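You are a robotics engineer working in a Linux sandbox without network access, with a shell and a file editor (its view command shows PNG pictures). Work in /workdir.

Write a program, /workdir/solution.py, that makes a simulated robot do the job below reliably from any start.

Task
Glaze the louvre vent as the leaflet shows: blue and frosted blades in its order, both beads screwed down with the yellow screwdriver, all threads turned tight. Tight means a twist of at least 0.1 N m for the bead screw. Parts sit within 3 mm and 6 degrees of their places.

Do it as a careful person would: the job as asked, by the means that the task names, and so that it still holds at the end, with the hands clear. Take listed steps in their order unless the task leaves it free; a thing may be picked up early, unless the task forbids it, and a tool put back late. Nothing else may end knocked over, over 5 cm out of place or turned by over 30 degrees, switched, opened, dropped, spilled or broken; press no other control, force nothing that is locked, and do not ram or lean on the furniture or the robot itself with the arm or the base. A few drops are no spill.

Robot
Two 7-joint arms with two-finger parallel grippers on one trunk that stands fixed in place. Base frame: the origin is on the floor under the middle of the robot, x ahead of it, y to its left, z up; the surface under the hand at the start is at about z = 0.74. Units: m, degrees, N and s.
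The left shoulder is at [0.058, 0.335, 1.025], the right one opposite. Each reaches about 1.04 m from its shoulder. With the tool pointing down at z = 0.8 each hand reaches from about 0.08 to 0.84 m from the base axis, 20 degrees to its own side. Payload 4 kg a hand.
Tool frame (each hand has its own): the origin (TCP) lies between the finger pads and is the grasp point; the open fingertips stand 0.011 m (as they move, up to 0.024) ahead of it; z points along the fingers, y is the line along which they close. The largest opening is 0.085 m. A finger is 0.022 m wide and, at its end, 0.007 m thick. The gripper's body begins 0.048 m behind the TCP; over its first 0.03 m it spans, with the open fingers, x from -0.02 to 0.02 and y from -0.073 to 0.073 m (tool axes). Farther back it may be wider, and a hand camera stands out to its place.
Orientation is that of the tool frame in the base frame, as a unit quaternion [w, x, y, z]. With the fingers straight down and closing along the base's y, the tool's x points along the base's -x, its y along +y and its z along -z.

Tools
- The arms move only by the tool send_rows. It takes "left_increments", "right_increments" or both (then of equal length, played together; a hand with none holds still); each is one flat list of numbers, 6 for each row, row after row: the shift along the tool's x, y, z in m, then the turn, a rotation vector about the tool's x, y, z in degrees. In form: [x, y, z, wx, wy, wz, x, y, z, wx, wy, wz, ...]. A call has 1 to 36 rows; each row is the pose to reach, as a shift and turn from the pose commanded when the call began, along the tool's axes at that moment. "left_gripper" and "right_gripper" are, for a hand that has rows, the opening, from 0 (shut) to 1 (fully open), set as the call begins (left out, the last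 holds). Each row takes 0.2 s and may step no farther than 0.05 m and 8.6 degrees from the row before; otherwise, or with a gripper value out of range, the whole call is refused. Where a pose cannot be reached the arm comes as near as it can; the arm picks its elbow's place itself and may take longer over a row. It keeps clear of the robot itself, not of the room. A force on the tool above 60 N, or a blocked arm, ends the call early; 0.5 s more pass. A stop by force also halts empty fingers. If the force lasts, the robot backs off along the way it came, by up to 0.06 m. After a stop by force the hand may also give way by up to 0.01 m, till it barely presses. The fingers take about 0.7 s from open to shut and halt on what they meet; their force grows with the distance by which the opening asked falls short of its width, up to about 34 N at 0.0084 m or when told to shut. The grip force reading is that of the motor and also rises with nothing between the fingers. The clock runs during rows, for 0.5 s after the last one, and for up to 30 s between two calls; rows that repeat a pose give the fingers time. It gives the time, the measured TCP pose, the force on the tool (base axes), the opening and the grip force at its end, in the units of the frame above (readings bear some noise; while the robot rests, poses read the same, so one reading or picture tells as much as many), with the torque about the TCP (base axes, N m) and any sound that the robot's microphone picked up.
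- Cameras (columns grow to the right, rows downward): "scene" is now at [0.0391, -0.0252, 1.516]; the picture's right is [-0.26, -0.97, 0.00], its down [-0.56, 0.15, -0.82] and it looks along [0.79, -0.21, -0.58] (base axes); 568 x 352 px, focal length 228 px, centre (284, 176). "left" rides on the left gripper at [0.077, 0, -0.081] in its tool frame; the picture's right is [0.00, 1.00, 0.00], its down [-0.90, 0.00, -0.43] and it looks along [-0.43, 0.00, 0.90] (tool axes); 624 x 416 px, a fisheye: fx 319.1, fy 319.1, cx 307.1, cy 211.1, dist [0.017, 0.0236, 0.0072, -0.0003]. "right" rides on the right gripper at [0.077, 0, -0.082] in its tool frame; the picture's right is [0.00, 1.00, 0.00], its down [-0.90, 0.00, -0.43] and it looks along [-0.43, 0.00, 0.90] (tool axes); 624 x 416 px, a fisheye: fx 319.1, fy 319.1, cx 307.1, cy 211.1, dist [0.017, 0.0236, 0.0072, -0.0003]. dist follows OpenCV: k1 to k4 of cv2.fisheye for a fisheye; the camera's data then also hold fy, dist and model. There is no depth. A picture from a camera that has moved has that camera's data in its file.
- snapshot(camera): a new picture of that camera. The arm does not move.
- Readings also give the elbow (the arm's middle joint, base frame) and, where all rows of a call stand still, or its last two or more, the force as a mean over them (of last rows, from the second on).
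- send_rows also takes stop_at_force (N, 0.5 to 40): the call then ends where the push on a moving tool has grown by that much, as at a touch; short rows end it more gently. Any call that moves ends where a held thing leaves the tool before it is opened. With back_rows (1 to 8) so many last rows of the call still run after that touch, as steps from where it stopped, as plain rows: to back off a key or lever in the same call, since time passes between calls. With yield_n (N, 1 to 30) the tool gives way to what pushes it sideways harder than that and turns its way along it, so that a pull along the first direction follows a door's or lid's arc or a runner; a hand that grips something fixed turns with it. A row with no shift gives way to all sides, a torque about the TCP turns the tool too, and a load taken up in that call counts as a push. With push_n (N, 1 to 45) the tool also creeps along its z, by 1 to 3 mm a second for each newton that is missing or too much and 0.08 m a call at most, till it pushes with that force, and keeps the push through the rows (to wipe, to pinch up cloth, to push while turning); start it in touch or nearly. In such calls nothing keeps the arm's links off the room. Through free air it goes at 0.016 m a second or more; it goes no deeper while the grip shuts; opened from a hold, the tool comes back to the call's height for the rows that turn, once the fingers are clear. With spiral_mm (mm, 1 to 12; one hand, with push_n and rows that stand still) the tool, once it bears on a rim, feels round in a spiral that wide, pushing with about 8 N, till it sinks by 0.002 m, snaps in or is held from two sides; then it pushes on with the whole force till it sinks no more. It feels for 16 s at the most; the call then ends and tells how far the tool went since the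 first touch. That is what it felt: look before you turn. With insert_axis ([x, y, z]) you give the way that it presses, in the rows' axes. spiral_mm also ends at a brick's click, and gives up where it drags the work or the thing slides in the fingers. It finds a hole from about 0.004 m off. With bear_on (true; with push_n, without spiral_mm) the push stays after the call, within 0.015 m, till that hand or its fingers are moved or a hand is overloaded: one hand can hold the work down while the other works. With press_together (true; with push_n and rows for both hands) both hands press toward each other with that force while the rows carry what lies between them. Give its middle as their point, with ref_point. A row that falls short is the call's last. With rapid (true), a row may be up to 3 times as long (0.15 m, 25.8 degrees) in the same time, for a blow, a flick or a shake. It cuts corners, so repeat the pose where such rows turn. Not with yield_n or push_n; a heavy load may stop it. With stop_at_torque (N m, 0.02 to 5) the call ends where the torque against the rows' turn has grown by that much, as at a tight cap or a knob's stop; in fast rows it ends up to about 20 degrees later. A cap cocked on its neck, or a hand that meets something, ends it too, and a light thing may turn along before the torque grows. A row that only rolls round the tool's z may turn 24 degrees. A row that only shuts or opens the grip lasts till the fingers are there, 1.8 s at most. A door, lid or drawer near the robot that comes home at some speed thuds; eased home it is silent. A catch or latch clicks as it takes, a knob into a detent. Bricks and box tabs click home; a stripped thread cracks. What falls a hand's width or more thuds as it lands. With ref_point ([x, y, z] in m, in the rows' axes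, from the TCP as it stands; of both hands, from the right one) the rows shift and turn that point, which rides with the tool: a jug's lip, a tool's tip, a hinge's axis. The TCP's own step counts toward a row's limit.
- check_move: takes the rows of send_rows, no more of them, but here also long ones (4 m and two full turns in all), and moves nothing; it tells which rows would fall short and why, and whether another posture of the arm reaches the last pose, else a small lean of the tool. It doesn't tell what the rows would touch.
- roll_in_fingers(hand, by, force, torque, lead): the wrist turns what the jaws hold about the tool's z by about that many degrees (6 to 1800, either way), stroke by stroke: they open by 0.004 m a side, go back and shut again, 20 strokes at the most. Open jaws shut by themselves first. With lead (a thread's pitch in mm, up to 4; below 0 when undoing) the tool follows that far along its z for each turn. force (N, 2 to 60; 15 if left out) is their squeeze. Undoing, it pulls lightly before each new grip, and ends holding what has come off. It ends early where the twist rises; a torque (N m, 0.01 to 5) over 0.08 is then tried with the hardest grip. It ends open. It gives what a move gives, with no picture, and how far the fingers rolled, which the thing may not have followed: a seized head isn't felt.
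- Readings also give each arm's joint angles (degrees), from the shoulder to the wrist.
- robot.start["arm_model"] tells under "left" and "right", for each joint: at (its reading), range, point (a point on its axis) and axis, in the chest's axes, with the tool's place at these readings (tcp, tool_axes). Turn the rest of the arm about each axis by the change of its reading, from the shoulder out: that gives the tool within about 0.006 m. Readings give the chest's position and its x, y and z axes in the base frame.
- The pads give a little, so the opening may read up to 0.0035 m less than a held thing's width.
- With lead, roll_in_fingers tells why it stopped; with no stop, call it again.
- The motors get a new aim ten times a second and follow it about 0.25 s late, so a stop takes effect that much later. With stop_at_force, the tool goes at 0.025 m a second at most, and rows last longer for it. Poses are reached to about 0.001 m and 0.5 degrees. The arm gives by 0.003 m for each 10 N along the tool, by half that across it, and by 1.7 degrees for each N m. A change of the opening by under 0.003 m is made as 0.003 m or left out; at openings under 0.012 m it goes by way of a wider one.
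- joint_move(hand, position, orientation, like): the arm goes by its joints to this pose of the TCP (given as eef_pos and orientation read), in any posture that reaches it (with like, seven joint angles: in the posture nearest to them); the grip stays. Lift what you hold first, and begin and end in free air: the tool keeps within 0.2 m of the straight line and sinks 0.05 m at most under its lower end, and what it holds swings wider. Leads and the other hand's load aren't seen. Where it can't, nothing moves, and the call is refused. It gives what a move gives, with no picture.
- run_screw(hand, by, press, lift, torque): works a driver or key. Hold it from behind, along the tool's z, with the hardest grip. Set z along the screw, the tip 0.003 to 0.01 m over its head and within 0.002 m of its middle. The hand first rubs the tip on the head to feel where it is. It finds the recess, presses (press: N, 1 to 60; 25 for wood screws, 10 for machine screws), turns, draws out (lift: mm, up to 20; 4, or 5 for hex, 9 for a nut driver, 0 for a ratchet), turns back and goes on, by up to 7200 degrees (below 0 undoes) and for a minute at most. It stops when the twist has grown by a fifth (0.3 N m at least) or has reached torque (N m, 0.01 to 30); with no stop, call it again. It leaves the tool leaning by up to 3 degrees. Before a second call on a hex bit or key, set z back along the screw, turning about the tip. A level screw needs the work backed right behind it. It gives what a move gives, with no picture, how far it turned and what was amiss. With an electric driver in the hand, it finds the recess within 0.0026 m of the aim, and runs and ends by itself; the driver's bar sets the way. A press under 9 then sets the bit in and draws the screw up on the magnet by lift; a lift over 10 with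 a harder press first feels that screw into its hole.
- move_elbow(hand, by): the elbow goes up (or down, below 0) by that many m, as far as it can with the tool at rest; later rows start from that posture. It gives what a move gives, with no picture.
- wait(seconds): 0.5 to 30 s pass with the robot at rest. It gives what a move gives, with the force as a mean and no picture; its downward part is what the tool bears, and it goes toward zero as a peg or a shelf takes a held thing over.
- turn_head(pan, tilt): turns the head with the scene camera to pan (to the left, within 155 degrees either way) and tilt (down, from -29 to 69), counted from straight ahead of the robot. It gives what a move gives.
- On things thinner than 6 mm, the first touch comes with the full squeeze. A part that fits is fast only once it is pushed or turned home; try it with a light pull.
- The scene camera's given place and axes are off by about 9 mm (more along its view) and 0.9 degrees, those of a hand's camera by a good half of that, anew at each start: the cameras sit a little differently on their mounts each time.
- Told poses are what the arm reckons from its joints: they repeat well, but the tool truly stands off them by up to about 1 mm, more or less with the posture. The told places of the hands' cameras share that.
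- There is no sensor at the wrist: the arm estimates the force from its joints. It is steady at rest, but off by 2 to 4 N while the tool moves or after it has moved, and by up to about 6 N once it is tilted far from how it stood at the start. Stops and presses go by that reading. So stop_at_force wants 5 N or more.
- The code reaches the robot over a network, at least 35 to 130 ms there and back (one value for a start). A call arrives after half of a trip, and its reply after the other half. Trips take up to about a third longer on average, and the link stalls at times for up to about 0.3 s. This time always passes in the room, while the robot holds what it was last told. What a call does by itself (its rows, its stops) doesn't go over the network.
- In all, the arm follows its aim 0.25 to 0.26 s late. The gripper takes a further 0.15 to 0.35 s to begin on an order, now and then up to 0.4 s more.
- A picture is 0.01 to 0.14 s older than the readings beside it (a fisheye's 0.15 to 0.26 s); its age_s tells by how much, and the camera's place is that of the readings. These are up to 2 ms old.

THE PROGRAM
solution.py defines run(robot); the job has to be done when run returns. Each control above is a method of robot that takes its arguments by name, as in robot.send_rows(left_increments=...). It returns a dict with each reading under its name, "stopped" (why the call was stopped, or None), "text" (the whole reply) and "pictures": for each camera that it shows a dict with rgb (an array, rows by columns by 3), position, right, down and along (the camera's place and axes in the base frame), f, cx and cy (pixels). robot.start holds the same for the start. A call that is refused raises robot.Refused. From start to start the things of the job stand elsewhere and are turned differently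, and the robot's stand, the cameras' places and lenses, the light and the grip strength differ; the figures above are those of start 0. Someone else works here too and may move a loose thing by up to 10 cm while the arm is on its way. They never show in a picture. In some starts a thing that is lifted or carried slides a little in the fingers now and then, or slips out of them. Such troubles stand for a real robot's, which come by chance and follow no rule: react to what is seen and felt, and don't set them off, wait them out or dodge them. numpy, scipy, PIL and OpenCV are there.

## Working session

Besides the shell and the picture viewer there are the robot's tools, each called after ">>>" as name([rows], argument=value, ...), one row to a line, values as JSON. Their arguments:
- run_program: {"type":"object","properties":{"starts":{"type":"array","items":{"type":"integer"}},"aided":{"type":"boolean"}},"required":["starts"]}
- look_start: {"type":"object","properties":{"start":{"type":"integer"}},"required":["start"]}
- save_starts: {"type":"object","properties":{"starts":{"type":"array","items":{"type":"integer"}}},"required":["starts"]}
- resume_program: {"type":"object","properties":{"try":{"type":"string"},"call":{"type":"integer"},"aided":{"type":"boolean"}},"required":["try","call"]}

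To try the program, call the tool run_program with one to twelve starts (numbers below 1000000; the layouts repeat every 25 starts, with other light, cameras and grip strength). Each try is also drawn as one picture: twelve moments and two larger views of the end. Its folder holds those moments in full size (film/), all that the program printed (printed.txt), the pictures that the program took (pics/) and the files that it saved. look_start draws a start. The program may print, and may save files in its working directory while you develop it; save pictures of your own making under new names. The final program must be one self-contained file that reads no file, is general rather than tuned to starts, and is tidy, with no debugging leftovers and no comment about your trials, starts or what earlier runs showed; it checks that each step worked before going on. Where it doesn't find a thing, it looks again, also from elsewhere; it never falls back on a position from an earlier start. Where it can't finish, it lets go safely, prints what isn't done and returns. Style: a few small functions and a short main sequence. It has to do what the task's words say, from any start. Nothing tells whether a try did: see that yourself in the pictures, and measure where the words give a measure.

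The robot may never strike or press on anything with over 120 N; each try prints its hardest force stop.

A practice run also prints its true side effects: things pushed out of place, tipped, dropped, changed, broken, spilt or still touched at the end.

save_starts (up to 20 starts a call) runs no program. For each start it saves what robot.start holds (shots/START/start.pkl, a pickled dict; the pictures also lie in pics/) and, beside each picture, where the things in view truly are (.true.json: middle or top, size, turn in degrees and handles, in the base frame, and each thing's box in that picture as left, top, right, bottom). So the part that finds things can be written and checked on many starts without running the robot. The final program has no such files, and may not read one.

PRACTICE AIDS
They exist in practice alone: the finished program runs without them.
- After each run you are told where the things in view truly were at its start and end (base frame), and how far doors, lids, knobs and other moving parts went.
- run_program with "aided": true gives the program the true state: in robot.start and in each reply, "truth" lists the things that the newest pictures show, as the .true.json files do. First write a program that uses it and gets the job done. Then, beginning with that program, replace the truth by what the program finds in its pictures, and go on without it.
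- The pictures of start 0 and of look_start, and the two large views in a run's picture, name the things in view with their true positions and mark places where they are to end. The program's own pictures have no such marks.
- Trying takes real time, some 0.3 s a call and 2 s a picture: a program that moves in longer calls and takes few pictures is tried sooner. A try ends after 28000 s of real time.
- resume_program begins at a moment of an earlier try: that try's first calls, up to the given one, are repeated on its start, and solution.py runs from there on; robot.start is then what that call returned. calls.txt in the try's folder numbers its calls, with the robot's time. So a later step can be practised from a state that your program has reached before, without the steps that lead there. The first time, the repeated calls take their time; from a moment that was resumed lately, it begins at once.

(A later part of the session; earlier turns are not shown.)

>>> run_program(starts=[74,70,73,58,51,54,63,67,50,56,66,71])

```text
start 74: the program ran to its end; ended at 1080 s after 681 calls; force stops 0; side effects: none; picture: runs/028_start74/film.png
truly, at the start (base frame, m): blue blade middle [0.745, 0.196, 0.79], turned -90.0 degrees; frosted blade middle [0.745, 0.16, 0.79], turned -90.0 degrees; frosted blade middle [0.745, 0.268, 0.79], turned -90.0 degrees; blue blade middle [0.745, 0.232, 0.79], turned -90.0 degrees; frosted blade middle [0.745, 0.34, 0.79], turned -90.0 degrees; blue blade middle [0.745, 0.304, 0.79], turned -90.0 degrees; glazing bead middle [0.745, -0.265, 0.768], turned 0.0 degrees; glazing bead middle [0.745, -0.325, 0.768], turned 0.0 degrees; bead screw middle [0.689, -0.448, 0.764], turned -176.0 degrees; bead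 screw middle [0.725, -0.483, 0.744], turned 5.0 degrees; louvre frame middle [0.77, -0.05, 0.79], turned -90.0 degrees; louvre job board middle [0.745, -0.05, 0.755], turned -90.0 degrees; cross screwdriver middle [0.79, -0.41, 0.77], turned 0.0 degrees
truly, at the end (base frame, m): blue blade middle [0.771, 0.05, 0.789], turned 90.0 degrees; frosted blade middle [0.771, 0.01, 0.789], turned 90.0 degrees; frosted blade middle [0.771, -0.03, 0.789], turned 90.0 degrees; blue blade middle [0.771, -0.07, 0.789], turned 90.0 degrees; frosted blade middle [0.77, -0.11, 0.789], turned 90.0 degrees; blue blade middle [0.77, -0.15, 0.789], turned 90.0 degrees; glazing bead middle [0.853, -0.05, 0.824], turned 90.0 degrees; glazing bead middle [0.688, -0.049, 0.824], turned 90.0 degrees; bead screw middle [0.852, -0.05, 0.824], turned 95.0 degrees; bead screw middle [0.688, -0.05, 0.824], turned 99.0 degrees; cross screwdriver middle [0.796, -0.405, 0.77], turned 0.0 degrees; louvre frame middle [0.77, -0.05, 0.79], turned -90.0 degrees; louvre job board middle [0.745, -0.05, 0.755], turned -90.0 degrees; louvre leaflet middle [1.097, -0.227, 0.873], turned -98.0 degrees

start 70: the program ran to its end; ended at 1047 s after 650 calls; force stops 0; side effects: none; picture: runs/028_start70/film.png
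truly, at the start (base frame, m): blue blade middle [0.695, 0.146, 0.79], turned -90.0 degrees; frosted blade middle [0.695, 0.11, 0.79], turned -90.0 degrees; frosted blade middle [0.695, 0.218, 0.79], turned -90.0 degrees; blue blade middle [0.695, 0.182, 0.79], turned -90.0 degrees; frosted blade middle [0.695, 0.29, 0.79], turned -90.0 degrees; blue blade middle [0.695, 0.254, 0.79], turned -90.0 degrees; glazing bead middle [0.695, -0.315, 0.768], turned 0.0 degrees; glazing bead middle [0.695, -0.375, 0.768], turned 0.0 degrees; bead screw middle [0.545, -0.195, 0.764], turned -60.0 degrees; bead screw middle [0.577, -0.21, 0.764], turned 109.0 degrees
truly, at the end (base frame, m): blue blade middle [0.721, 0.0, 0.789], turned 90.0 degrees; frosted blade middle [0.721, -0.04, 0.789], turned 90.0 degrees; frosted blade middle [0.721, -0.08, 0.789], turned 90.0 degrees; blue blade middle [0.72, -0.12, 0.789], turned 90.0 degrees; frosted blade middle [0.72, -0.16, 0.789], turned 90.0 degrees; blue blade middle [0.72, -0.2, 0.789], turned 90.0 degrees; glazing bead middle [0.802, -0.101, 0.824], turned 90.0 degrees; glazing bead middle [0.638, -0.1, 0.824], turned 90.0 degrees; bead screw middle [0.638, -0.1, 0.824], turned -112.0 degrees; bead screw middle [0.802, -0.1, 0.824], turned 62.0 degrees; cross screwdriver middle [0.744, -0.456, 0.77], turned 2.0 degrees; louvre frame middle [0.72, -0.1, 0.79], turned -90.0 degrees; louvre job board middle [0.695, -0.1, 0.755], turned -90.0 degrees; louvre leaflet middle [1.01, -0.327, 0.873], turned -85.0 degrees
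near bead: stopped in row 4 (right hand): the held thing left the tool; the comma

start 73: the program ran to its end; ended at 1188 s after 746 calls; force stops 0; side effects: none; picture: runs/028_start73/film.png
truly, at the start (base frame, m): blue blade middle [0.695, 0.246, 0.79], turned -90.0 degrees; frosted blade middle [0.695, 0.21, 0.79], turned -90.0 degrees; frosted blade middle [0.695, 0.318, 0.79], turned -90.0 degrees; blue blade middle [0.695, 0.282, 0.79], turned -90.0 degrees; frosted blade middle [0.695, 0.39, 0.79], turned -90.0 degrees; blue blade middle [0.695, 0.354, 0.79], turned -90.0 degrees; glazing bead middle [0.695, -0.215, 0.768], turned 0.0 degrees; glazing bead middle [0.695, -0.275, 0.768], turned 0.0 degrees; bead screw middle [0.562, -0.08, 0.764], turned -112.0 degrees; bead screw middle [0.546, -0.348, 0.764], turned -12.0 degrees; louvre frame middle [0.72, 0.0, 0.79], turned -90.0 degrees
truly, at the end (base frame, m): blue blade middle [0.721, 0.099, 0.789], turned 90.0 degrees; frosted blade middle [0.721, 0.059, 0.789], turned 90.0 degrees; frosted blade middle [0.721, 0.019, 0.789], turned 90.0 degrees; blue blade middle [0.721, -0.021, 0.789], turned 90.0 degrees; frosted blade middle [0.721, -0.061, 0.789], turned 90.0 degrees; blue blade middle [0.721, -0.101, 0.789], turned 90.0 degrees; glazing bead middle [0.803, -0.002, 0.824], turned 90.0 degrees; glazing bead middle [0.639, -0.001, 0.824], turned 90.0 degrees; bead screw middle [0.639, -0.001, 0.824], turned -161.0 degrees; bead screw middle [0.803, -0.001, 0.824], turned -81.0 degrees; cross screwdriver middle [0.747, -0.357, 0.77], turned 0.0 degrees; louvre frame middle [0.721, -0.001, 0.79], turned -90.0 degrees; louvre job board middle [0.695, 0.0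, 0.755], turned -90.0 degrees; louvre leaflet middle [1.028, -0.23, 0.873], turned -77.0 degrees
blade 2: stopped in row 5 (left hand): the held thing left the tool; the comman
tightening the near screw: the screwdriver's tip cannot be made out

start 58: the program ran to its end; ended at 1200 s after 718 calls; force stops 0; side effects: none; picture: runs/028_start58/film.png
truly, at the start (base frame, m): blue blade middle [0.695, 0.296, 0.79], turned -90.0 degrees; frosted blade middle [0.695, 0.26, 0.79], turned -90.0 degrees; frosted blade middle [0.695, 0.368, 0.79], turned -90.0 degrees; blue blade middle [0.695, 0.332, 0.79], turned -90.0 degrees; frosted blade middle [0.695, 0.44, 0.79], turned -90.0 degrees; blue blade middle [0.695, 0.404, 0.79], turned -90.0 degrees; glazing bead middle [0.695, -0.165, 0.768], turned 0.0 degrees; glazing bead middle [0.695, -0.225, 0.768], turned 0.0 degrees; bead screw middle [0.56, -0.074, 0.764], turned -157.0 degrees; bead screw middle [0.584, -0.113, 0.764], turned 121.0 degrees; louvre frame middle [0.72, 0.05, 0.79], turned -90.0 degrees
truly, at the end (base frame, m): blue blade middle [0.721, 0.149, 0.789], turned 90.0 degrees; frosted blade middle [0.72, 0.109, 0.789], turned 90.0 degrees; frosted blade middle [0.72, 0.069, 0.789], turned 90.0 degrees; blue blade middle [0.721, 0.029, 0.789], turned 90.0 degrees; frosted blade middle [0.721, -0.011, 0.789], turned 90.0 degrees; blue blade middle [0.72, -0.051, 0.789], turned 90.0 degrees; glazing bead middle [0.803, 0.049, 0.824], turned 90.0 degrees; glazing bead middle [0.638, 0.05, 0.824], turned 90.0 degrees; bead screw middle [0.639, 0.049, 0.824], turned 167.0 degrees; bead screw middle [0.803, 0.049, 0.824], turned 70.0 degrees; cross screwdriver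 middle [0.741, -0.305, 0.77], turned 0.0 degrees; louvre frame middle [0.721, 0.049, 0.79], turned -90.0 degrees; louvre job board middle [0.695, 0.05, 0.755], turned -90.0 degrees; louvre leaflet middle [1.062, -0.245, 0.873], turned -84.0 degrees
near bead: stopped in row 6 (right hand): the held thing left the tool; the comma
tightening the far screw: the screwdriver's tip cannot be made out
tightening the far screw: stopped in row 4 (right hand): the held thing left the tool; the comma

start 51: the program ran to its end; ended at 1092 s after 682 calls; force stops 0; side effects: none; picture: runs/028_start51/film.png
truly, at the start (base frame, m): blue blade middle [0.695, 0.296, 0.79], turned -90.0 degrees; frosted blade middle [0.695, 0.26, 0.79], turned -90.0 degrees; frosted blade middle [0.695, 0.368, 0.79], turned -90.0 degrees; blue blade middle [0.695, 0.332, 0.79], turned -90.0 degrees; frosted blade middle [0.695, 0.44, 0.79], turned -90.0 degrees; blue blade middle [0.695, 0.404, 0.79], turned -90.0 degrees; glazing bead middle [0.695, -0.165, 0.768], turned 0.0 degrees; glazing bead middle [0.695, -0.225, 0.768], turned 0.0 degrees; bead screw middle [0.517, -0.292, 0.744], turned -54.0 degrees; bead screw middle [0.564, -0.078, 0.764], turned 138.0 degrees; louvre frame middle [0.72, 0.05, 0.79], turned -90.0 degrees
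truly, at the end (base frame, m): blue blade middle [0.721, 0.15, 0.789], turned 90.0 degrees; frosted blade middle [0.72, 0.11, 0.789], turned 90.0 degrees; frosted blade middle [0.721, 0.07, 0.789], turned 90.0 degrees; blue blade middle [0.72, 0.03, 0.789], turned 90.0 degrees; frosted blade middle [0.721, -0.01, 0.789], turned 90.0 degrees; blue blade middle [0.721, -0.05, 0.789], turned 90.0 degrees; glazing bead middle [0.803, 0.05, 0.824], turned 90.0 degrees; glazing bead middle [0.638, 0.051, 0.824], turned 90.0 degrees; bead screw middle [0.639, 0.05, 0.824], turned 110.0 degrees; bead screw middle [0.803, 0.05, 0.824], turned 103.0 degrees; cross screwdriver middle [0.744, -0.308, 0.77], turned -1.0 degrees; louvre frame middle [0.721, 0.05, 0.79], turned -90.0 degrees; louvre job board middle [0.695, 0.05, 0.755], turned -90.0 degrees; louvre leaflet middle [1.036, -0.14, 0.873], turned -91.0 degrees
far screw: the right hand does not hold the screw

start 54: the program ran to its end; ended at 967 s after 614 calls; force stops 0; side effects: none; picture: runs/028_start54/film.png
truly, at the start (base frame, m): blue blade middle [0.695, 0.096, 0.79], turned -90.0 degrees; frosted blade middle [0.695, 0.06, 0.79], turned -90.0 degrees; frosted blade middle [0.695, 0.168, 0.79], turned -90.0 degrees; blue blade middle [0.695, 0.132, 0.79], turned -90.0 degrees; frosted blade middle [0.695, 0.24, 0.79], turned -90.0 degrees; blue blade middle [0.695, 0.204, 0.79], turned -90.0 degrees; glazing bead middle [0.695, -0.365, 0.768], turned 0.0 degrees; glazing bead middle [0.695, -0.425, 0.768], turned 0.0 degrees; bead screw middle [0.66, -0.549, 0.764], turned 44.0 degrees; bead screw middle [0.61, -0.508, 0.764], turned 106.0 degrees; louvre frame middle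 [0.72, -0.15, 0.79], turned -90.0 degrees; louvre job board middle [0.695, -0.15, 0.755], turned -90.0 degrees
truly, at the end (base frame, m): blue blade middle [0.721, -0.05, 0.789], turned 90.0 degrees; frosted blade middle [0.721, -0.09, 0.789], turned 90.0 degrees; frosted blade middle [0.721, -0.13, 0.789], turned 90.0 degrees; blue blade middle [0.721, -0.17, 0.789], turned 90.0 degrees; frosted blade middle [0.72, -0.21, 0.789], turned 90.0 degrees; blue blade middle [0.72, -0.25, 0.789], turned 90.0 degrees; glazing bead middle [0.802, -0.15, 0.824], turned 90.0 degrees; glazing bead middle [0.639, -0.149, 0.824], turned 90.0 degrees; bead screw middle [0.802, -0.15, 0.824], turned -60.0 degrees; bead screw middle [0.638, -0.15, 0.824], turned 63.0 degrees; cross screwdriver middle [0.745, -0.508, 0.77], turned -1.0 degrees; louvre frame middle [0.72, -0.15, 0.79], turned -90.0 degrees; louvre job board middle [0.695, -0.15, 0.755], turned -90.0 degrees; louvre leaflet middle [1.068, -0.428, 0.873], turned -86.0 degrees

start 63: the program ran to its end; ended at 1018 s after 650 calls; force stops 0; side effects: none; picture: runs/028_start63/film.png
truly, at the start (base frame, m): blue blade middle [0.695, 0.246, 0.79], turned -90.0 degrees; frosted blade middle [0.695, 0.21, 0.79], turned -90.0 degrees; frosted blade middle [0.695, 0.318, 0.79], turned -90.0 degrees; blue blade middle [0.695, 0.282, 0.79], turned -90.0 degrees; frosted blade middle [0.695, 0.39, 0.79], turned -90.0 degrees; blue blade middle [0.695, 0.354, 0.79], turned -90.0 degrees; glazing bead middle [0.695, -0.215, 0.768], turned 0.0 degrees; glazing bead middle [0.695, -0.275, 0.768], turned 0.0 degrees; bead screw middle [0.679, -0.41, 0.764], turned 162.0 degrees; bead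 screw middle [0.519, -0.387, 0.744], turned 127.0 degrees; louvre frame middle [0.72, 0.0, 0.79], turned -90.0 degrees
truly, at the end (base frame, m): blue blade middle [0.721, 0.1, 0.789], turned 90.0 degrees; frosted blade middle [0.721, 0.06, 0.789], turned 90.0 degrees; frosted blade middle [0.72, 0.02, 0.789], turned 90.0 degrees; blue blade middle [0.72, -0.02, 0.789], turned 90.0 degrees; frosted blade middle [0.72, -0.06, 0.789], turned 90.0 degrees; blue blade middle [0.719, -0.1, 0.789], turned 90.0 degrees; glazing bead middle [0.802, -0.001, 0.824], turned 90.0 degrees; glazing bead middle [0.638, 0.0, 0.824], turned 90.0 degrees; bead screw middle [0.802, -0.001, 0.824], turned 130.0 degrees; bead screw middle [0.638, 0.0, 0.824], turned -75.0 degrees; cross screwdriver middle [0.744, -0.356, 0.77], turned 0.0 degrees; louvre frame middle [0.72, 0.0, 0.79], turned -90.0 degrees; louvre job board middle [0.695, 0.0, 0.755], turned -90.0 degrees; louvre leaflet middle [1.013, -0.309, 0.873], turned -85.0 degrees

start 67: the program ran to its end; ended at 1102 s after 679 calls; force stops 0; side effects: none; picture: runs/028_start67/film.png
truly, at the start (base frame, m): blue blade middle [0.695, 0.296, 0.79], turned -90.0 degrees; frosted blade middle [0.695, 0.26, 0.79], turned -90.0 degrees; frosted blade middle [0.695, 0.368, 0.79], turned -90.0 degrees; blue blade middle [0.695, 0.332, 0.79], turned -90.0 degrees; frosted blade middle [0.695, 0.44, 0.79], turned -90.0 degrees; blue blade middle [0.695, 0.404, 0.79], turned -90.0 degrees; glazing bead middle [0.695, -0.165, 0.768], turned 0.0 degrees; glazing bead middle [0.695, -0.225, 0.768], turned 0.0 degrees; bead screw middle [0.551, -0.05, 0.764], turned 61.0 degrees; bead screw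 middle [0.539, -0.291, 0.764], turned -176.0 degrees; louvre frame middle [0.72, 0.05, 0.79], turned -90.0 degrees
truly, at the end (base frame, m): blue blade middle [0.72, 0.149, 0.789], turned 90.0 degrees; frosted blade middle [0.72, 0.109, 0.789], turned 90.0 degrees; frosted blade middle [0.721, 0.069, 0.789], turned 90.0 degrees; blue blade middle [0.72, 0.029, 0.789], turned 90.0 degrees; frosted blade middle [0.72, -0.011, 0.789], turned 90.0 degrees; blue blade middle [0.72, -0.051, 0.789], turned 90.0 degrees; glazing bead middle [0.802, 0.048, 0.824], turned 89.0 degrees; glazing bead middle [0.638, 0.05, 0.824], turned 90.0 degrees; bead screw middle [0.638, 0.05, 0.824], turned 48.0 degrees; bead screw middle [0.802, 0.049, 0.824], turned 139.0 degrees; cross screwdriver middle [0.744, -0.304, 0.77], turned 0.0 degrees; louvre frame middle [0.72, 0.05, 0.79], turned -90.0 degrees; louvre job board middle [0.695, 0.05, 0.755], turned -90.0 degrees
blade 3: stopped in row 5 (left hand): the held thing left the tool; the comman
tightening the near screw: the screwdriver's tip cannot be made out

start 50: the program ran to its end; ended at 1094 s after 661 calls; force stops 0; side effects: none; picture: runs/028_start50/film.png
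truly, at the start (base frame, m): blue blade middle [0.695, 0.196, 0.79], turned -90.0 degrees; frosted blade middle [0.695, 0.16, 0.79], turned -90.0 degrees; frosted blade middle [0.695, 0.268, 0.79], turned -90.0 degrees; blue blade middle [0.695, 0.232, 0.79], turned -90.0 degrees; frosted blade middle [0.695, 0.34, 0.79], turned -90.0 degrees; blue blade middle [0.695, 0.304, 0.79], turned -90.0 degrees; glazing bead middle [0.695, -0.265, 0.768], turned 0.0 degrees; glazing bead middle [0.695, -0.325, 0.768], turned 0.0 degrees; bead screw middle [0.579, -0.15, 0.764], turned -162.0 degrees; bead screw middle [0.524, -0.329, 0.749], turned -6.0 degrees; louvre job board middle [0.695, -0.05, 0.755], turned -90.0 degrees; louvre frame middle [0.72, -0.05, 0.79], turned -90.0 degrees
truly, at the end (base frame, m): blue blade middle [0.721, 0.049, 0.789], turned 90.0 degrees; frosted blade middle [0.72, 0.009, 0.789], turned 90.0 degrees; frosted blade middle [0.72, -0.031, 0.789], turned 90.0 degrees; blue blade middle [0.721, -0.071, 0.789], turned 90.0 degrees; frosted blade middle [0.721, -0.111, 0.789], turned 90.0 degrees; blue blade middle [0.721, -0.151, 0.789], turned 90.0 degrees; glazing bead middle [0.802, -0.051, 0.824], turned 90.0 degrees; glazing bead middle [0.638, -0.05, 0.824], turned 90.0 degrees; bead screw middle [0.639, -0.051, 0.824], turned 160.0 degrees; bead screw middle [0.803, -0.051, 0.824], turned -52.0 degrees; cross screwdriver middle [0.739, -0.405, 0.77], turned 3.0 degrees; louvre frame middle [0.721, -0.051, 0.79], turned -90.0 degrees; louvre job board middle [0.695, -0.051, 0.755], turned -90.0 degrees
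far bead: stopped in row 5 (right hand): the held thing left the tool; the comma

start 56: the program ran to its end; ended at 416 s after 256 calls; force stops 0; side effects: none; picture: runs/028_start56/film.png
truly, at the start (base frame, m): blue blade middle [0.745, 0.146, 0.79], turned -90.0 degrees; frosted blade middle [0.745, 0.11, 0.79], turned -90.0 degrees; frosted blade middle [0.745, 0.218, 0.79], turned -90.0 degrees; blue blade middle [0.745, 0.182, 0.79], turned -90.0 degrees; frosted blade middle [0.745, 0.29, 0.79], turned -90.0 degrees; blue blade middle [0.745, 0.254, 0.79], turned -90.0 degrees; glazing bead middle [0.745, -0.315, 0.768], turned 0.0 degrees; glazing bead middle [0.745, -0.375, 0.768], turned 0.0 degrees; bead screw middle [0.573, -0.21, 0.749], turned 76.0 degrees; bead screw middle [0.571, -0.279, 0.744], turned 62.0 degrees
truly, at the end (base frame, m): blue blade middle [0.771, 0.0, 0.789], turned 90.0 degrees; frosted blade middle [0.771, -0.04, 0.789], turned 90.0 degrees; frosted blade middle [0.771, -0.08, 0.789], turned 90.0 degrees; blue blade middle [0.771, -0.12, 0.789], turned 90.0 degrees; frosted blade middle [0.77, -0.16, 0.789], turned 90.0 degrees; blue blade middle [0.77, -0.2, 0.789], turned 90.0 degrees; glazing bead middle [0.745, -0.315, 0.768], turned 0.0 degrees; glazing bead middle [0.745, -0.375, 0.768], turned 0.0 degrees; bead screw middle [0.573, -0.21, 0.749], turned 76.0 degrees; bead screw middle [0.571, -0.279, 0.744], turned 50.0 degrees; cross screwdriver middle [0.79, -0.46, 0.77], turned 0.0 degrees; louvre frame middle [0.77, -0.099, 0.79], turned -90.0 degrees; louvre job board middle [0.745, -0.1, 0.755], turned -90.0 degrees
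far bead: the bead is no longer where it was
far bead: the bead is no longer where it was
far bead: the bead is no longer where it was
far bead: the bead is no longer where it was
far bead: the bead is no longer where it was
far bead: the bead is no longer where it was
Not done: far bead, near bead, far screw, near screw, tightening the far screw, tightening the near screw, putting the screwdriver back

start 66: the program ran to its end; ended at 1232 s after 749 calls; force stops 0; side effects: none; picture: runs/028_start66/film.png
truly, at the start (base frame, m): blue blade middle [0.695, 0.246, 0.79], turned -90.0 degrees; frosted blade middle [0.695, 0.21, 0.79], turned -90.0 degrees; frosted blade middle [0.695, 0.318, 0.79], turned -90.0 degrees; blue blade middle [0.695, 0.282, 0.79], turned -90.0 degrees; frosted blade middle [0.695, 0.39, 0.79], turned -90.0 degrees; blue blade middle [0.695, 0.354, 0.79], turned -90.0 degrees; glazing bead middle [0.695, -0.215, 0.768], turned 0.0 degrees; glazing bead middle [0.695, -0.275, 0.768], turned 0.0 degrees; bead screw middle [0.521, -0.394, 0.749], turned -79.0 degrees; bead screw middle [0.553, -0.428, 0.749], turned 127.0 degrees; louvre frame middle [0.72, 0.0, 0.79], turned -90.0 degrees; louvre job board middle [0.695, 0.0, 0.755], turned -90.0 degrees; cross screwdriver middle [0.74, -0.36, 0.77], turned 0.0 degrees
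truly, at the end (base frame, m): blue blade middle [0.721, 0.1, 0.789], turned 90.0 degrees; frosted blade middle [0.721, 0.06, 0.789], turned 90.0 degrees; frosted blade middle [0.72, 0.02, 0.789], turned 90.0 degrees; blue blade middle [0.72, -0.02, 0.789], turned 90.0 degrees; frosted blade middle [0.72, -0.06, 0.789], turned 90.0 degrees; blue blade middle [0.721, -0.1, 0.789], turned 90.0 degrees; glazing bead middle [0.802, -0.001, 0.824], turned 90.0 degrees; glazing bead middle [0.638, 0.0, 0.824], turned 90.0 degrees; bead screw middle [0.638, 0.0, 0.824], turned -103.0 degrees; bead screw middle [0.802, 0.0, 0.824], turned 147.0 degrees; cross screwdriver middle [0.746, -0.356, 0.77], turned 1.0 degrees; louvre frame middle [0.72, 0.0, 0.79], turned -90.0 degrees; louvre job board middle [0.695, 0.0, 0.755], turned -90.0 degrees; louvre leaflet middle [1.051, -0.178, 0.873], turned -91.0 degrees
blade 3: stopped in row 5 (left hand): the held thing left the tool; the comman
blade 5: stopped in row 5 (left hand): the held thing left the tool; the comman
tightening the far screw: the screwdriver's tip cannot be made out

start 71: the program ran to its end; ended at 806 s after 518 calls; force stops 0; side effects: none; picture: runs/028_start71/film.png
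truly, at the start (base frame, m): blue blade middle [0.745, 0.196, 0.79], turned -90.0 degrees; frosted blade middle [0.745, 0.16, 0.79], turned -90.0 degrees; frosted blade middle [0.745, 0.268, 0.79], turned -90.0 degrees; blue blade middle [0.745, 0.232, 0.79], turned -90.0 degrees; frosted blade middle [0.745, 0.34, 0.79], turned -90.0 degrees; blue blade middle [0.745, 0.304, 0.79], turned -90.0 degrees; glazing bead middle [0.745, -0.265, 0.768], turned 0.0 degrees; glazing bead middle [0.745, -0.325, 0.768], turned 0.0 degrees; bead screw middle [0.601, -0.193, 0.764], turned -82.0 degrees; bead screw middle [0.567, -0.301, 0.744], turned -91.0 degrees; louvre frame middle [0.77, -0.05, 0.79], turned -90.0 degrees; louvre job board middle [0.745, -0.05, 0.755], turned -90.0 degrees
truly, at the end (base frame, m): blue blade middle [0.77, 0.05, 0.789], turned 90.0 degrees; frosted blade middle [0.771, 0.01, 0.789], turned 90.0 degrees; frosted blade middle [0.77, -0.03, 0.789], turned 90.0 degrees; blue blade middle [0.771, -0.07, 0.789], turned 90.0 degrees; frosted blade middle [0.77, -0.11, 0.789], turned 90.0 degrees; blue blade middle [0.771, -0.15, 0.789], turned 90.0 degrees; glazing bead middle [0.853, -0.051, 0.824], turned 90.0 degrees; glazing bead middle [0.689, -0.051, 0.824], turned 90.0 degrees; bead screw middle [0.647, -0.194, 0.759], turned -86.0 degrees; cross screwdriver middle [0.785, -0.365, 0.772], turned 35.0 degrees; louvre frame middle [0.77, -0.05, 0.79], turned -90.0 degrees; louvre job board middle [0.745, -0.05, 0.755], turned -90.0 degrees; louvre leaflet middle [1.07, -0.351, 0.873], turned -86.0 degrees
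blade 2: stopped in row 5 (left hand): the held thing left the tool; the comman
blade 5: stopped in row 5 (left hand): the held thing left the tool; the comman
blade 6: stopped in row 5 (left hand): the held thing left the tool; the comman
far screw: the screw is no longer where it was
far screw: the right hand does not hold the screw
far screw: the screw is no longer where it was
far screw: the screw is no longer where it was
far screw: the screw is no longer where it was
far screw: the screw is no longer where it was
Not done: far screw, near screw, tightening the far screw, tightening the near screw, putting the screwdriver back
```

```bash
cd /workdir; grep -E "calibrate|bead|MISS|EXTRA" runs/028_start56/notes.txt | head -16 | cut -c1-220; echo; sed -n '/driver/,$p' runs/028_start71/notes.txt | cut -c1-200 | head -70; cat dev/last.py
```

```text
[41|16] calibrate right 29 0.2115 [ 1.2235  6.5812  4.2685 -0.8049  0.0384 -0.0219 -9.6846 -1.4348 -0.2068] [ 0.7697 -0.1009  0.819 ] 0.1288
[73|30] calibrate left 29 0.2176 [-1.128  -2.6752 -7.0598 -0.0098 -0.1171  0.211  -9.3859  0.3691 -0.2869] [ 0.77   -0.0991  0.819 ] 0.0487
[112|49] EXTRA [('left hand out of reach, approached as far as the arm can', 'row 1')]
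[145|72] EXTRA [('left hand out of reach, approached as far as the arm can', 'row 1')]
[178|95] EXTRA [('left hand out of reach, approached as far as the arm can', 'row 1')]
[213|118] EXTRA [('left hand out of reach, approached as far as the arm can', 'row 1')]
[248|141] EXTRA [('left hand out of reach, approached as far as the arm can', 'row 1')]
[281|164] EXTRA [('left hand out of reach, approached as far as the arm can', 'row 1')]
[305|180] bead -0.2 0.478 [-0.0263 -0.2154 -0.046 ] 0.1674
[307|182] bead near 0.6493 [-0.0254 -0.2151 -0.0454] 0.0274 [-16.9  42.2 -29.3  94.2  44.8  28.1 -37.8]
[307|182] TROUBLE far bead the bead is no longer where it was
[320|192] bead seat 1 0.9668 [ 0.     -0.0012 -0.0093] -0.1401
[325|194] bead -0.2 0.4613 [-0.0263 -0.2154 -0.046 ] 0.0837
[327|196] bead near 0.6602 [-0.0255 -0.2156 -0.0459] -0.2524 [-15.8  41.9 -28.1  93.9  43.9  28.3 -37.2]
[327|196] TROUBLE far bead the bead is no longer where it was
[342|206] bead seat 1 0.9618 [-0.0001 -0.0008 -0.0091] -0.1681

[435|259] driver 0.6081 [-0.048 -0.359 -0.049] 0.0
[442|265] screw [-0.2027 -0.2419 -0.056 ] [0.29, 0.66] [-0.2119 -0.2509 -0.073 ] [-0.9781  0.      0.2079]
[448|269] screw [-0.0493 -0.0981 -0.056 ] [0.12, 0.1] [-0.0575 -0.0961 -0.046 ] [0. 0. 1.]
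[457|277] screw [-0.2029 -0.2518 -0.056 ] [0.29, 0.68] [-0.2119 -0.2508 -0.073 ] [-0.9781  0.      0.2079]
[462|281] screw [-0.1699 -0.1391 -0.056 ] [0.48, 0.38] [-0.1696 -0.1431 -0.046 ] [0. 0. 1.]
[466|283] screw near 0.2159 [-0.1749 -0.1491 -0.046 ] 0.0 0.0109 [ 48.3  41.3  38.  122.   33.7 -15.1 -61.4]
[466|283] TROUBLE far screw the screw is no longer where it was
[477|289] head 0.0155 [0.006  0.0044 0.    ]
[477|289] screw in None
[484|295] head 0.0082 [-0.0056  0.0078  0.    ]
[484|295] screw in None
[490|299] driver 0.6218 [-0.048 -0.359 -0.049] 0.0
[497|305] screw [-0.2026 -0.242  -0.056 ] [0.28, 0.68] [-0.2121 -0.2508 -0.073 ] [-0.9781  0.      0.2079]
[502|309] screw [-0.1222 -0.1429 -0.056 ] [0.55, 0.29] [-0.1149 -0.1431 -0.058 ] [0.9781 0.     0.2079]
[508|313] screw [-0.0483 -0.0984 -0.056 ] [0.13, 0.11] [-0.0576 -0.0962 -0.046 ] [0. 0. 1.]
[513|317] screw [-0.0173  0.0417 -0.056 ] [0.05, 0.0] [-0.0138  0.0605 -0.046 ] [0. 0. 1.]
[518|321] screw [ 0.0271  0.0421 -0.056 ] [0.05, 0.0] [ 0.0281  0.0611 -0.046 ] [0. 0. 1.]
[529|329] screw [-0.2031 -0.2519 -0.056 ] [0.29, 0.65] [-0.2118 -0.2506 -0.073 ] [-0.9781  0.      0.2079]
[535|333] screw [-0.1228 -0.1452 -0.056 ] [0.56, 0.29] [-0.115  -0.1432 -0.058 ] [0.9781 0.     0.2079]
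[542|339] screw [ 0.0076 -0.3528 -0.056 ] [0.21, 0.19] [ 0.0123 -0.3513 -0.046 ] [0. 0. 1.]
[549|345] screw [-0.0705 -0.3713 -0.056 ] [0.3, 0.18] [-0.0773 -0.3518 -0.046 ] [0. 0. 1.]
[553|347] screw near 0.3012 [-0.0788 -0.3578 -0.046 ] -30.0 -0.0099 [ 22.1  45.8  29.2 103.9  26.8   2.5 -63.5]
[555|349] STOP stopped in row 6 (right hand): the force on the tool changed by as much as was asked; the commanded pose now l
[556|350] GAP 0.0
[556|350] TROUBLE far screw the right hand does not hold the screw
[568|356] head 0.0154 [0.006  0.0038 0.    ]
[568|356] screw in None
[576|362] head 0.0183 [-0.006  0.006 -0.   ]
[576|362] screw in None
[582|366] driver 0.6048 [-0.041 -0.352 -0.049] 32.0
[589|372] screw [-0.2022 -0.2423 -0.056 ] [0.29, 0.68] [-0.212  -0.2508 -0.073 ] [-0.9781  0.      0.2079]
[595|376] screw [-0.1221 -0.143  -0.056 ] [0.54, 0.29] [-0.1153 -0.1433 -0.058 ] [0.9781 0.     0.2079]
[600|380] screw [-0.0489 -0.0986 -0.056 ] [0.11, 0.1] [-0.0579 -0.0961 -0.046 ] [0. 0. 1.]
[605|384] screw [-0.0188  0.0415 -0.056 ] [0.06, 0.0] [-0.0136  0.0607 -0.046 ] [0. 0. 1.]
[613|390] screw [ 0.0041 -0.3141 -0.056 ] [0.26, 0.18] [-0.0076 -0.3216 -0.046 ] [0. 0. 1.]
[617|392] screw near 0.0788 [-0.0052 -0.3222 -0.046 ] -60.0 -0.0136 [ 21.3  58.8  20.   66.6  26.3  46.6 -89. ]
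[617|392] TROUBLE far screw the screw is no longer where it was
[630|398] head 0.0471 [0.006  0.0048 0.    ]
[630|398] screw in None
[637|404] head 0.0177 [-0.006  0.003  0.   ]
[637|404] screw in None
[643|408] driver 0.6135 [-0.041 -0.352 -0.049] 32.0
[650|414] screw [-0.2025 -0.2423 -0.056 ] [0.29, 0.62] [-0.212  -0.2513 -0.073 ] [-0.9781  0.      0.2079]
[656|418] screw [-0.1231 -0.1434 -0.056 ] [0.52, 0.27] [-0.1154 -0.1429 -0.058 ] [0.9781 0.     0.2079]
[661|422] screw [-0.049  -0.0993 -0.056 ] [0.13, 0.11] [-0.0577 -0.096  -0.046 ] [0. 0. 1.]
[669|428] screw [ 0.0044 -0.3141 -0.056 ] [0.27, 0.17] [-0.0076 -0.3216 -0.046 ] [0. 0. 1.]
[673|430] screw near 0.0915 [-0.005  -0.3221 -0.046 ] -60.0 -0.0136 [ 19.5  58.6  16.3  66.4  30.3  47.6 -91.3]
[673|430] TROUBLE far screw the screw is no longer where it was
[685|436] head 0.0034 [ 0.0002  0.0104 -0.    ]
[685|436] screw in None
[694|442] head 0.0083 [0.0028 0.0018 0.    ]
[694|442] screw in None
[700|446] driver 0.6013 [-0.041 -0.353 -0.049] 32.0
[707|452] screw [-0.2025 -0.2422 -0.056 ] [0.29, 0.69] [-0.212 -0.251 -0.073] [-0.9781  0.      0.2079]
[713|456] screw [-0.1224 -0.1431 -0.056 ] [0.55, 0.29] [-0.1152 -0.1429 -0.058 ] [0.9781 0.     0.2079]
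[718|460] screw [-0.0487 -0.0986 -0.056 ] [0.13, 0.11] [-0.0577 -0.0961 -0.046 ] [0. 0. 1.]
[724|464] screw [ 0.0261  0.0415 -0.056 ] [0.06, 0.0] [ 0.0284  0.061  -0.046 ] [0. 0. 1.]
[732|470] screw [ 0.0138 -0.3308 -0.056 ] [0.23, 0.18] [ 0.0023 -0.336  -0.046 ] [0. 0. 1.]
[737|474] screw [ 0.0038 -0.3145 -0.056 ] [0.27, 0.17] [-0.0075 -0.3218 -0.046 ] [0. 0. 1.]
[741|476] screw near 0.1 [-0.0043 -0.3223 -0.046 ] -60.0 -0.0133 [ 22.5  59.5  22.8  66.3  23.4  46.6 -87.5]
[741|476] TROUBLE far screw the screw is no longer where it was
[753|482] head 0.008 [0.006  0.0002 0.    ]
[753|482] screw in None
[762|488] head 0.0056 [-0.006   0.0054  0.    ]
[762|488] screw in None
[767|492] driver 0.6368 [-0.041 -0.352 -0.049] 32.0
[774|498] screw [-0.2022 -0.2421 -0.056 ] [0.29, 0.68] [-0.212  -0.2509 -0.073 ] [-0.9781  0.      0.2079]
[780|502] screw [-0.1225 -0.143  -0.056 ] [0.54, 0.29] [-0.1152 -0.143  -0.058 ] [0.9781 0.     0.2079]
[785|506] screw [-0.0483 -0.0985 -0.056 ] [0.11, 0.1] [-0.0585 -0.096  -0.046 ] [0. 0. 1.]
[792|512] screw [ 0.0044 -0.3143 -0.056 ] [0.27, 0.19] [-0.0078 -0.3218 -0.046 ] [0. 0. 1.]
exec(open('/workdir/dev/lib.py').read())
ims=[]
for a in sys.argv[2:]:
    run,idx=a.split(':'); rec=record(run); pics=[(i,p) for i,x in enumerate(rec) if not isinstance(x[2],str) and x[0]=='snapshot' for p in x[2]['pictures'].values()]
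    for k in idx.split(','):
        k=int(k); i,p=pics[k] if k<0 else [q for q in pics if q[0]<=k][-1]
        im=p['rgb'].copy(); cv2.putText(im,f'{run} {i}',(3,14),0,0.5,(255,0,0)); ims.append(im)
tile(ims,int(sys.argv[1]))
```

```bash
cd /workdir; python dev/last.py 2 028_start56:182 028_start71:281,283,345,347,390
```

```text
(no output)
```

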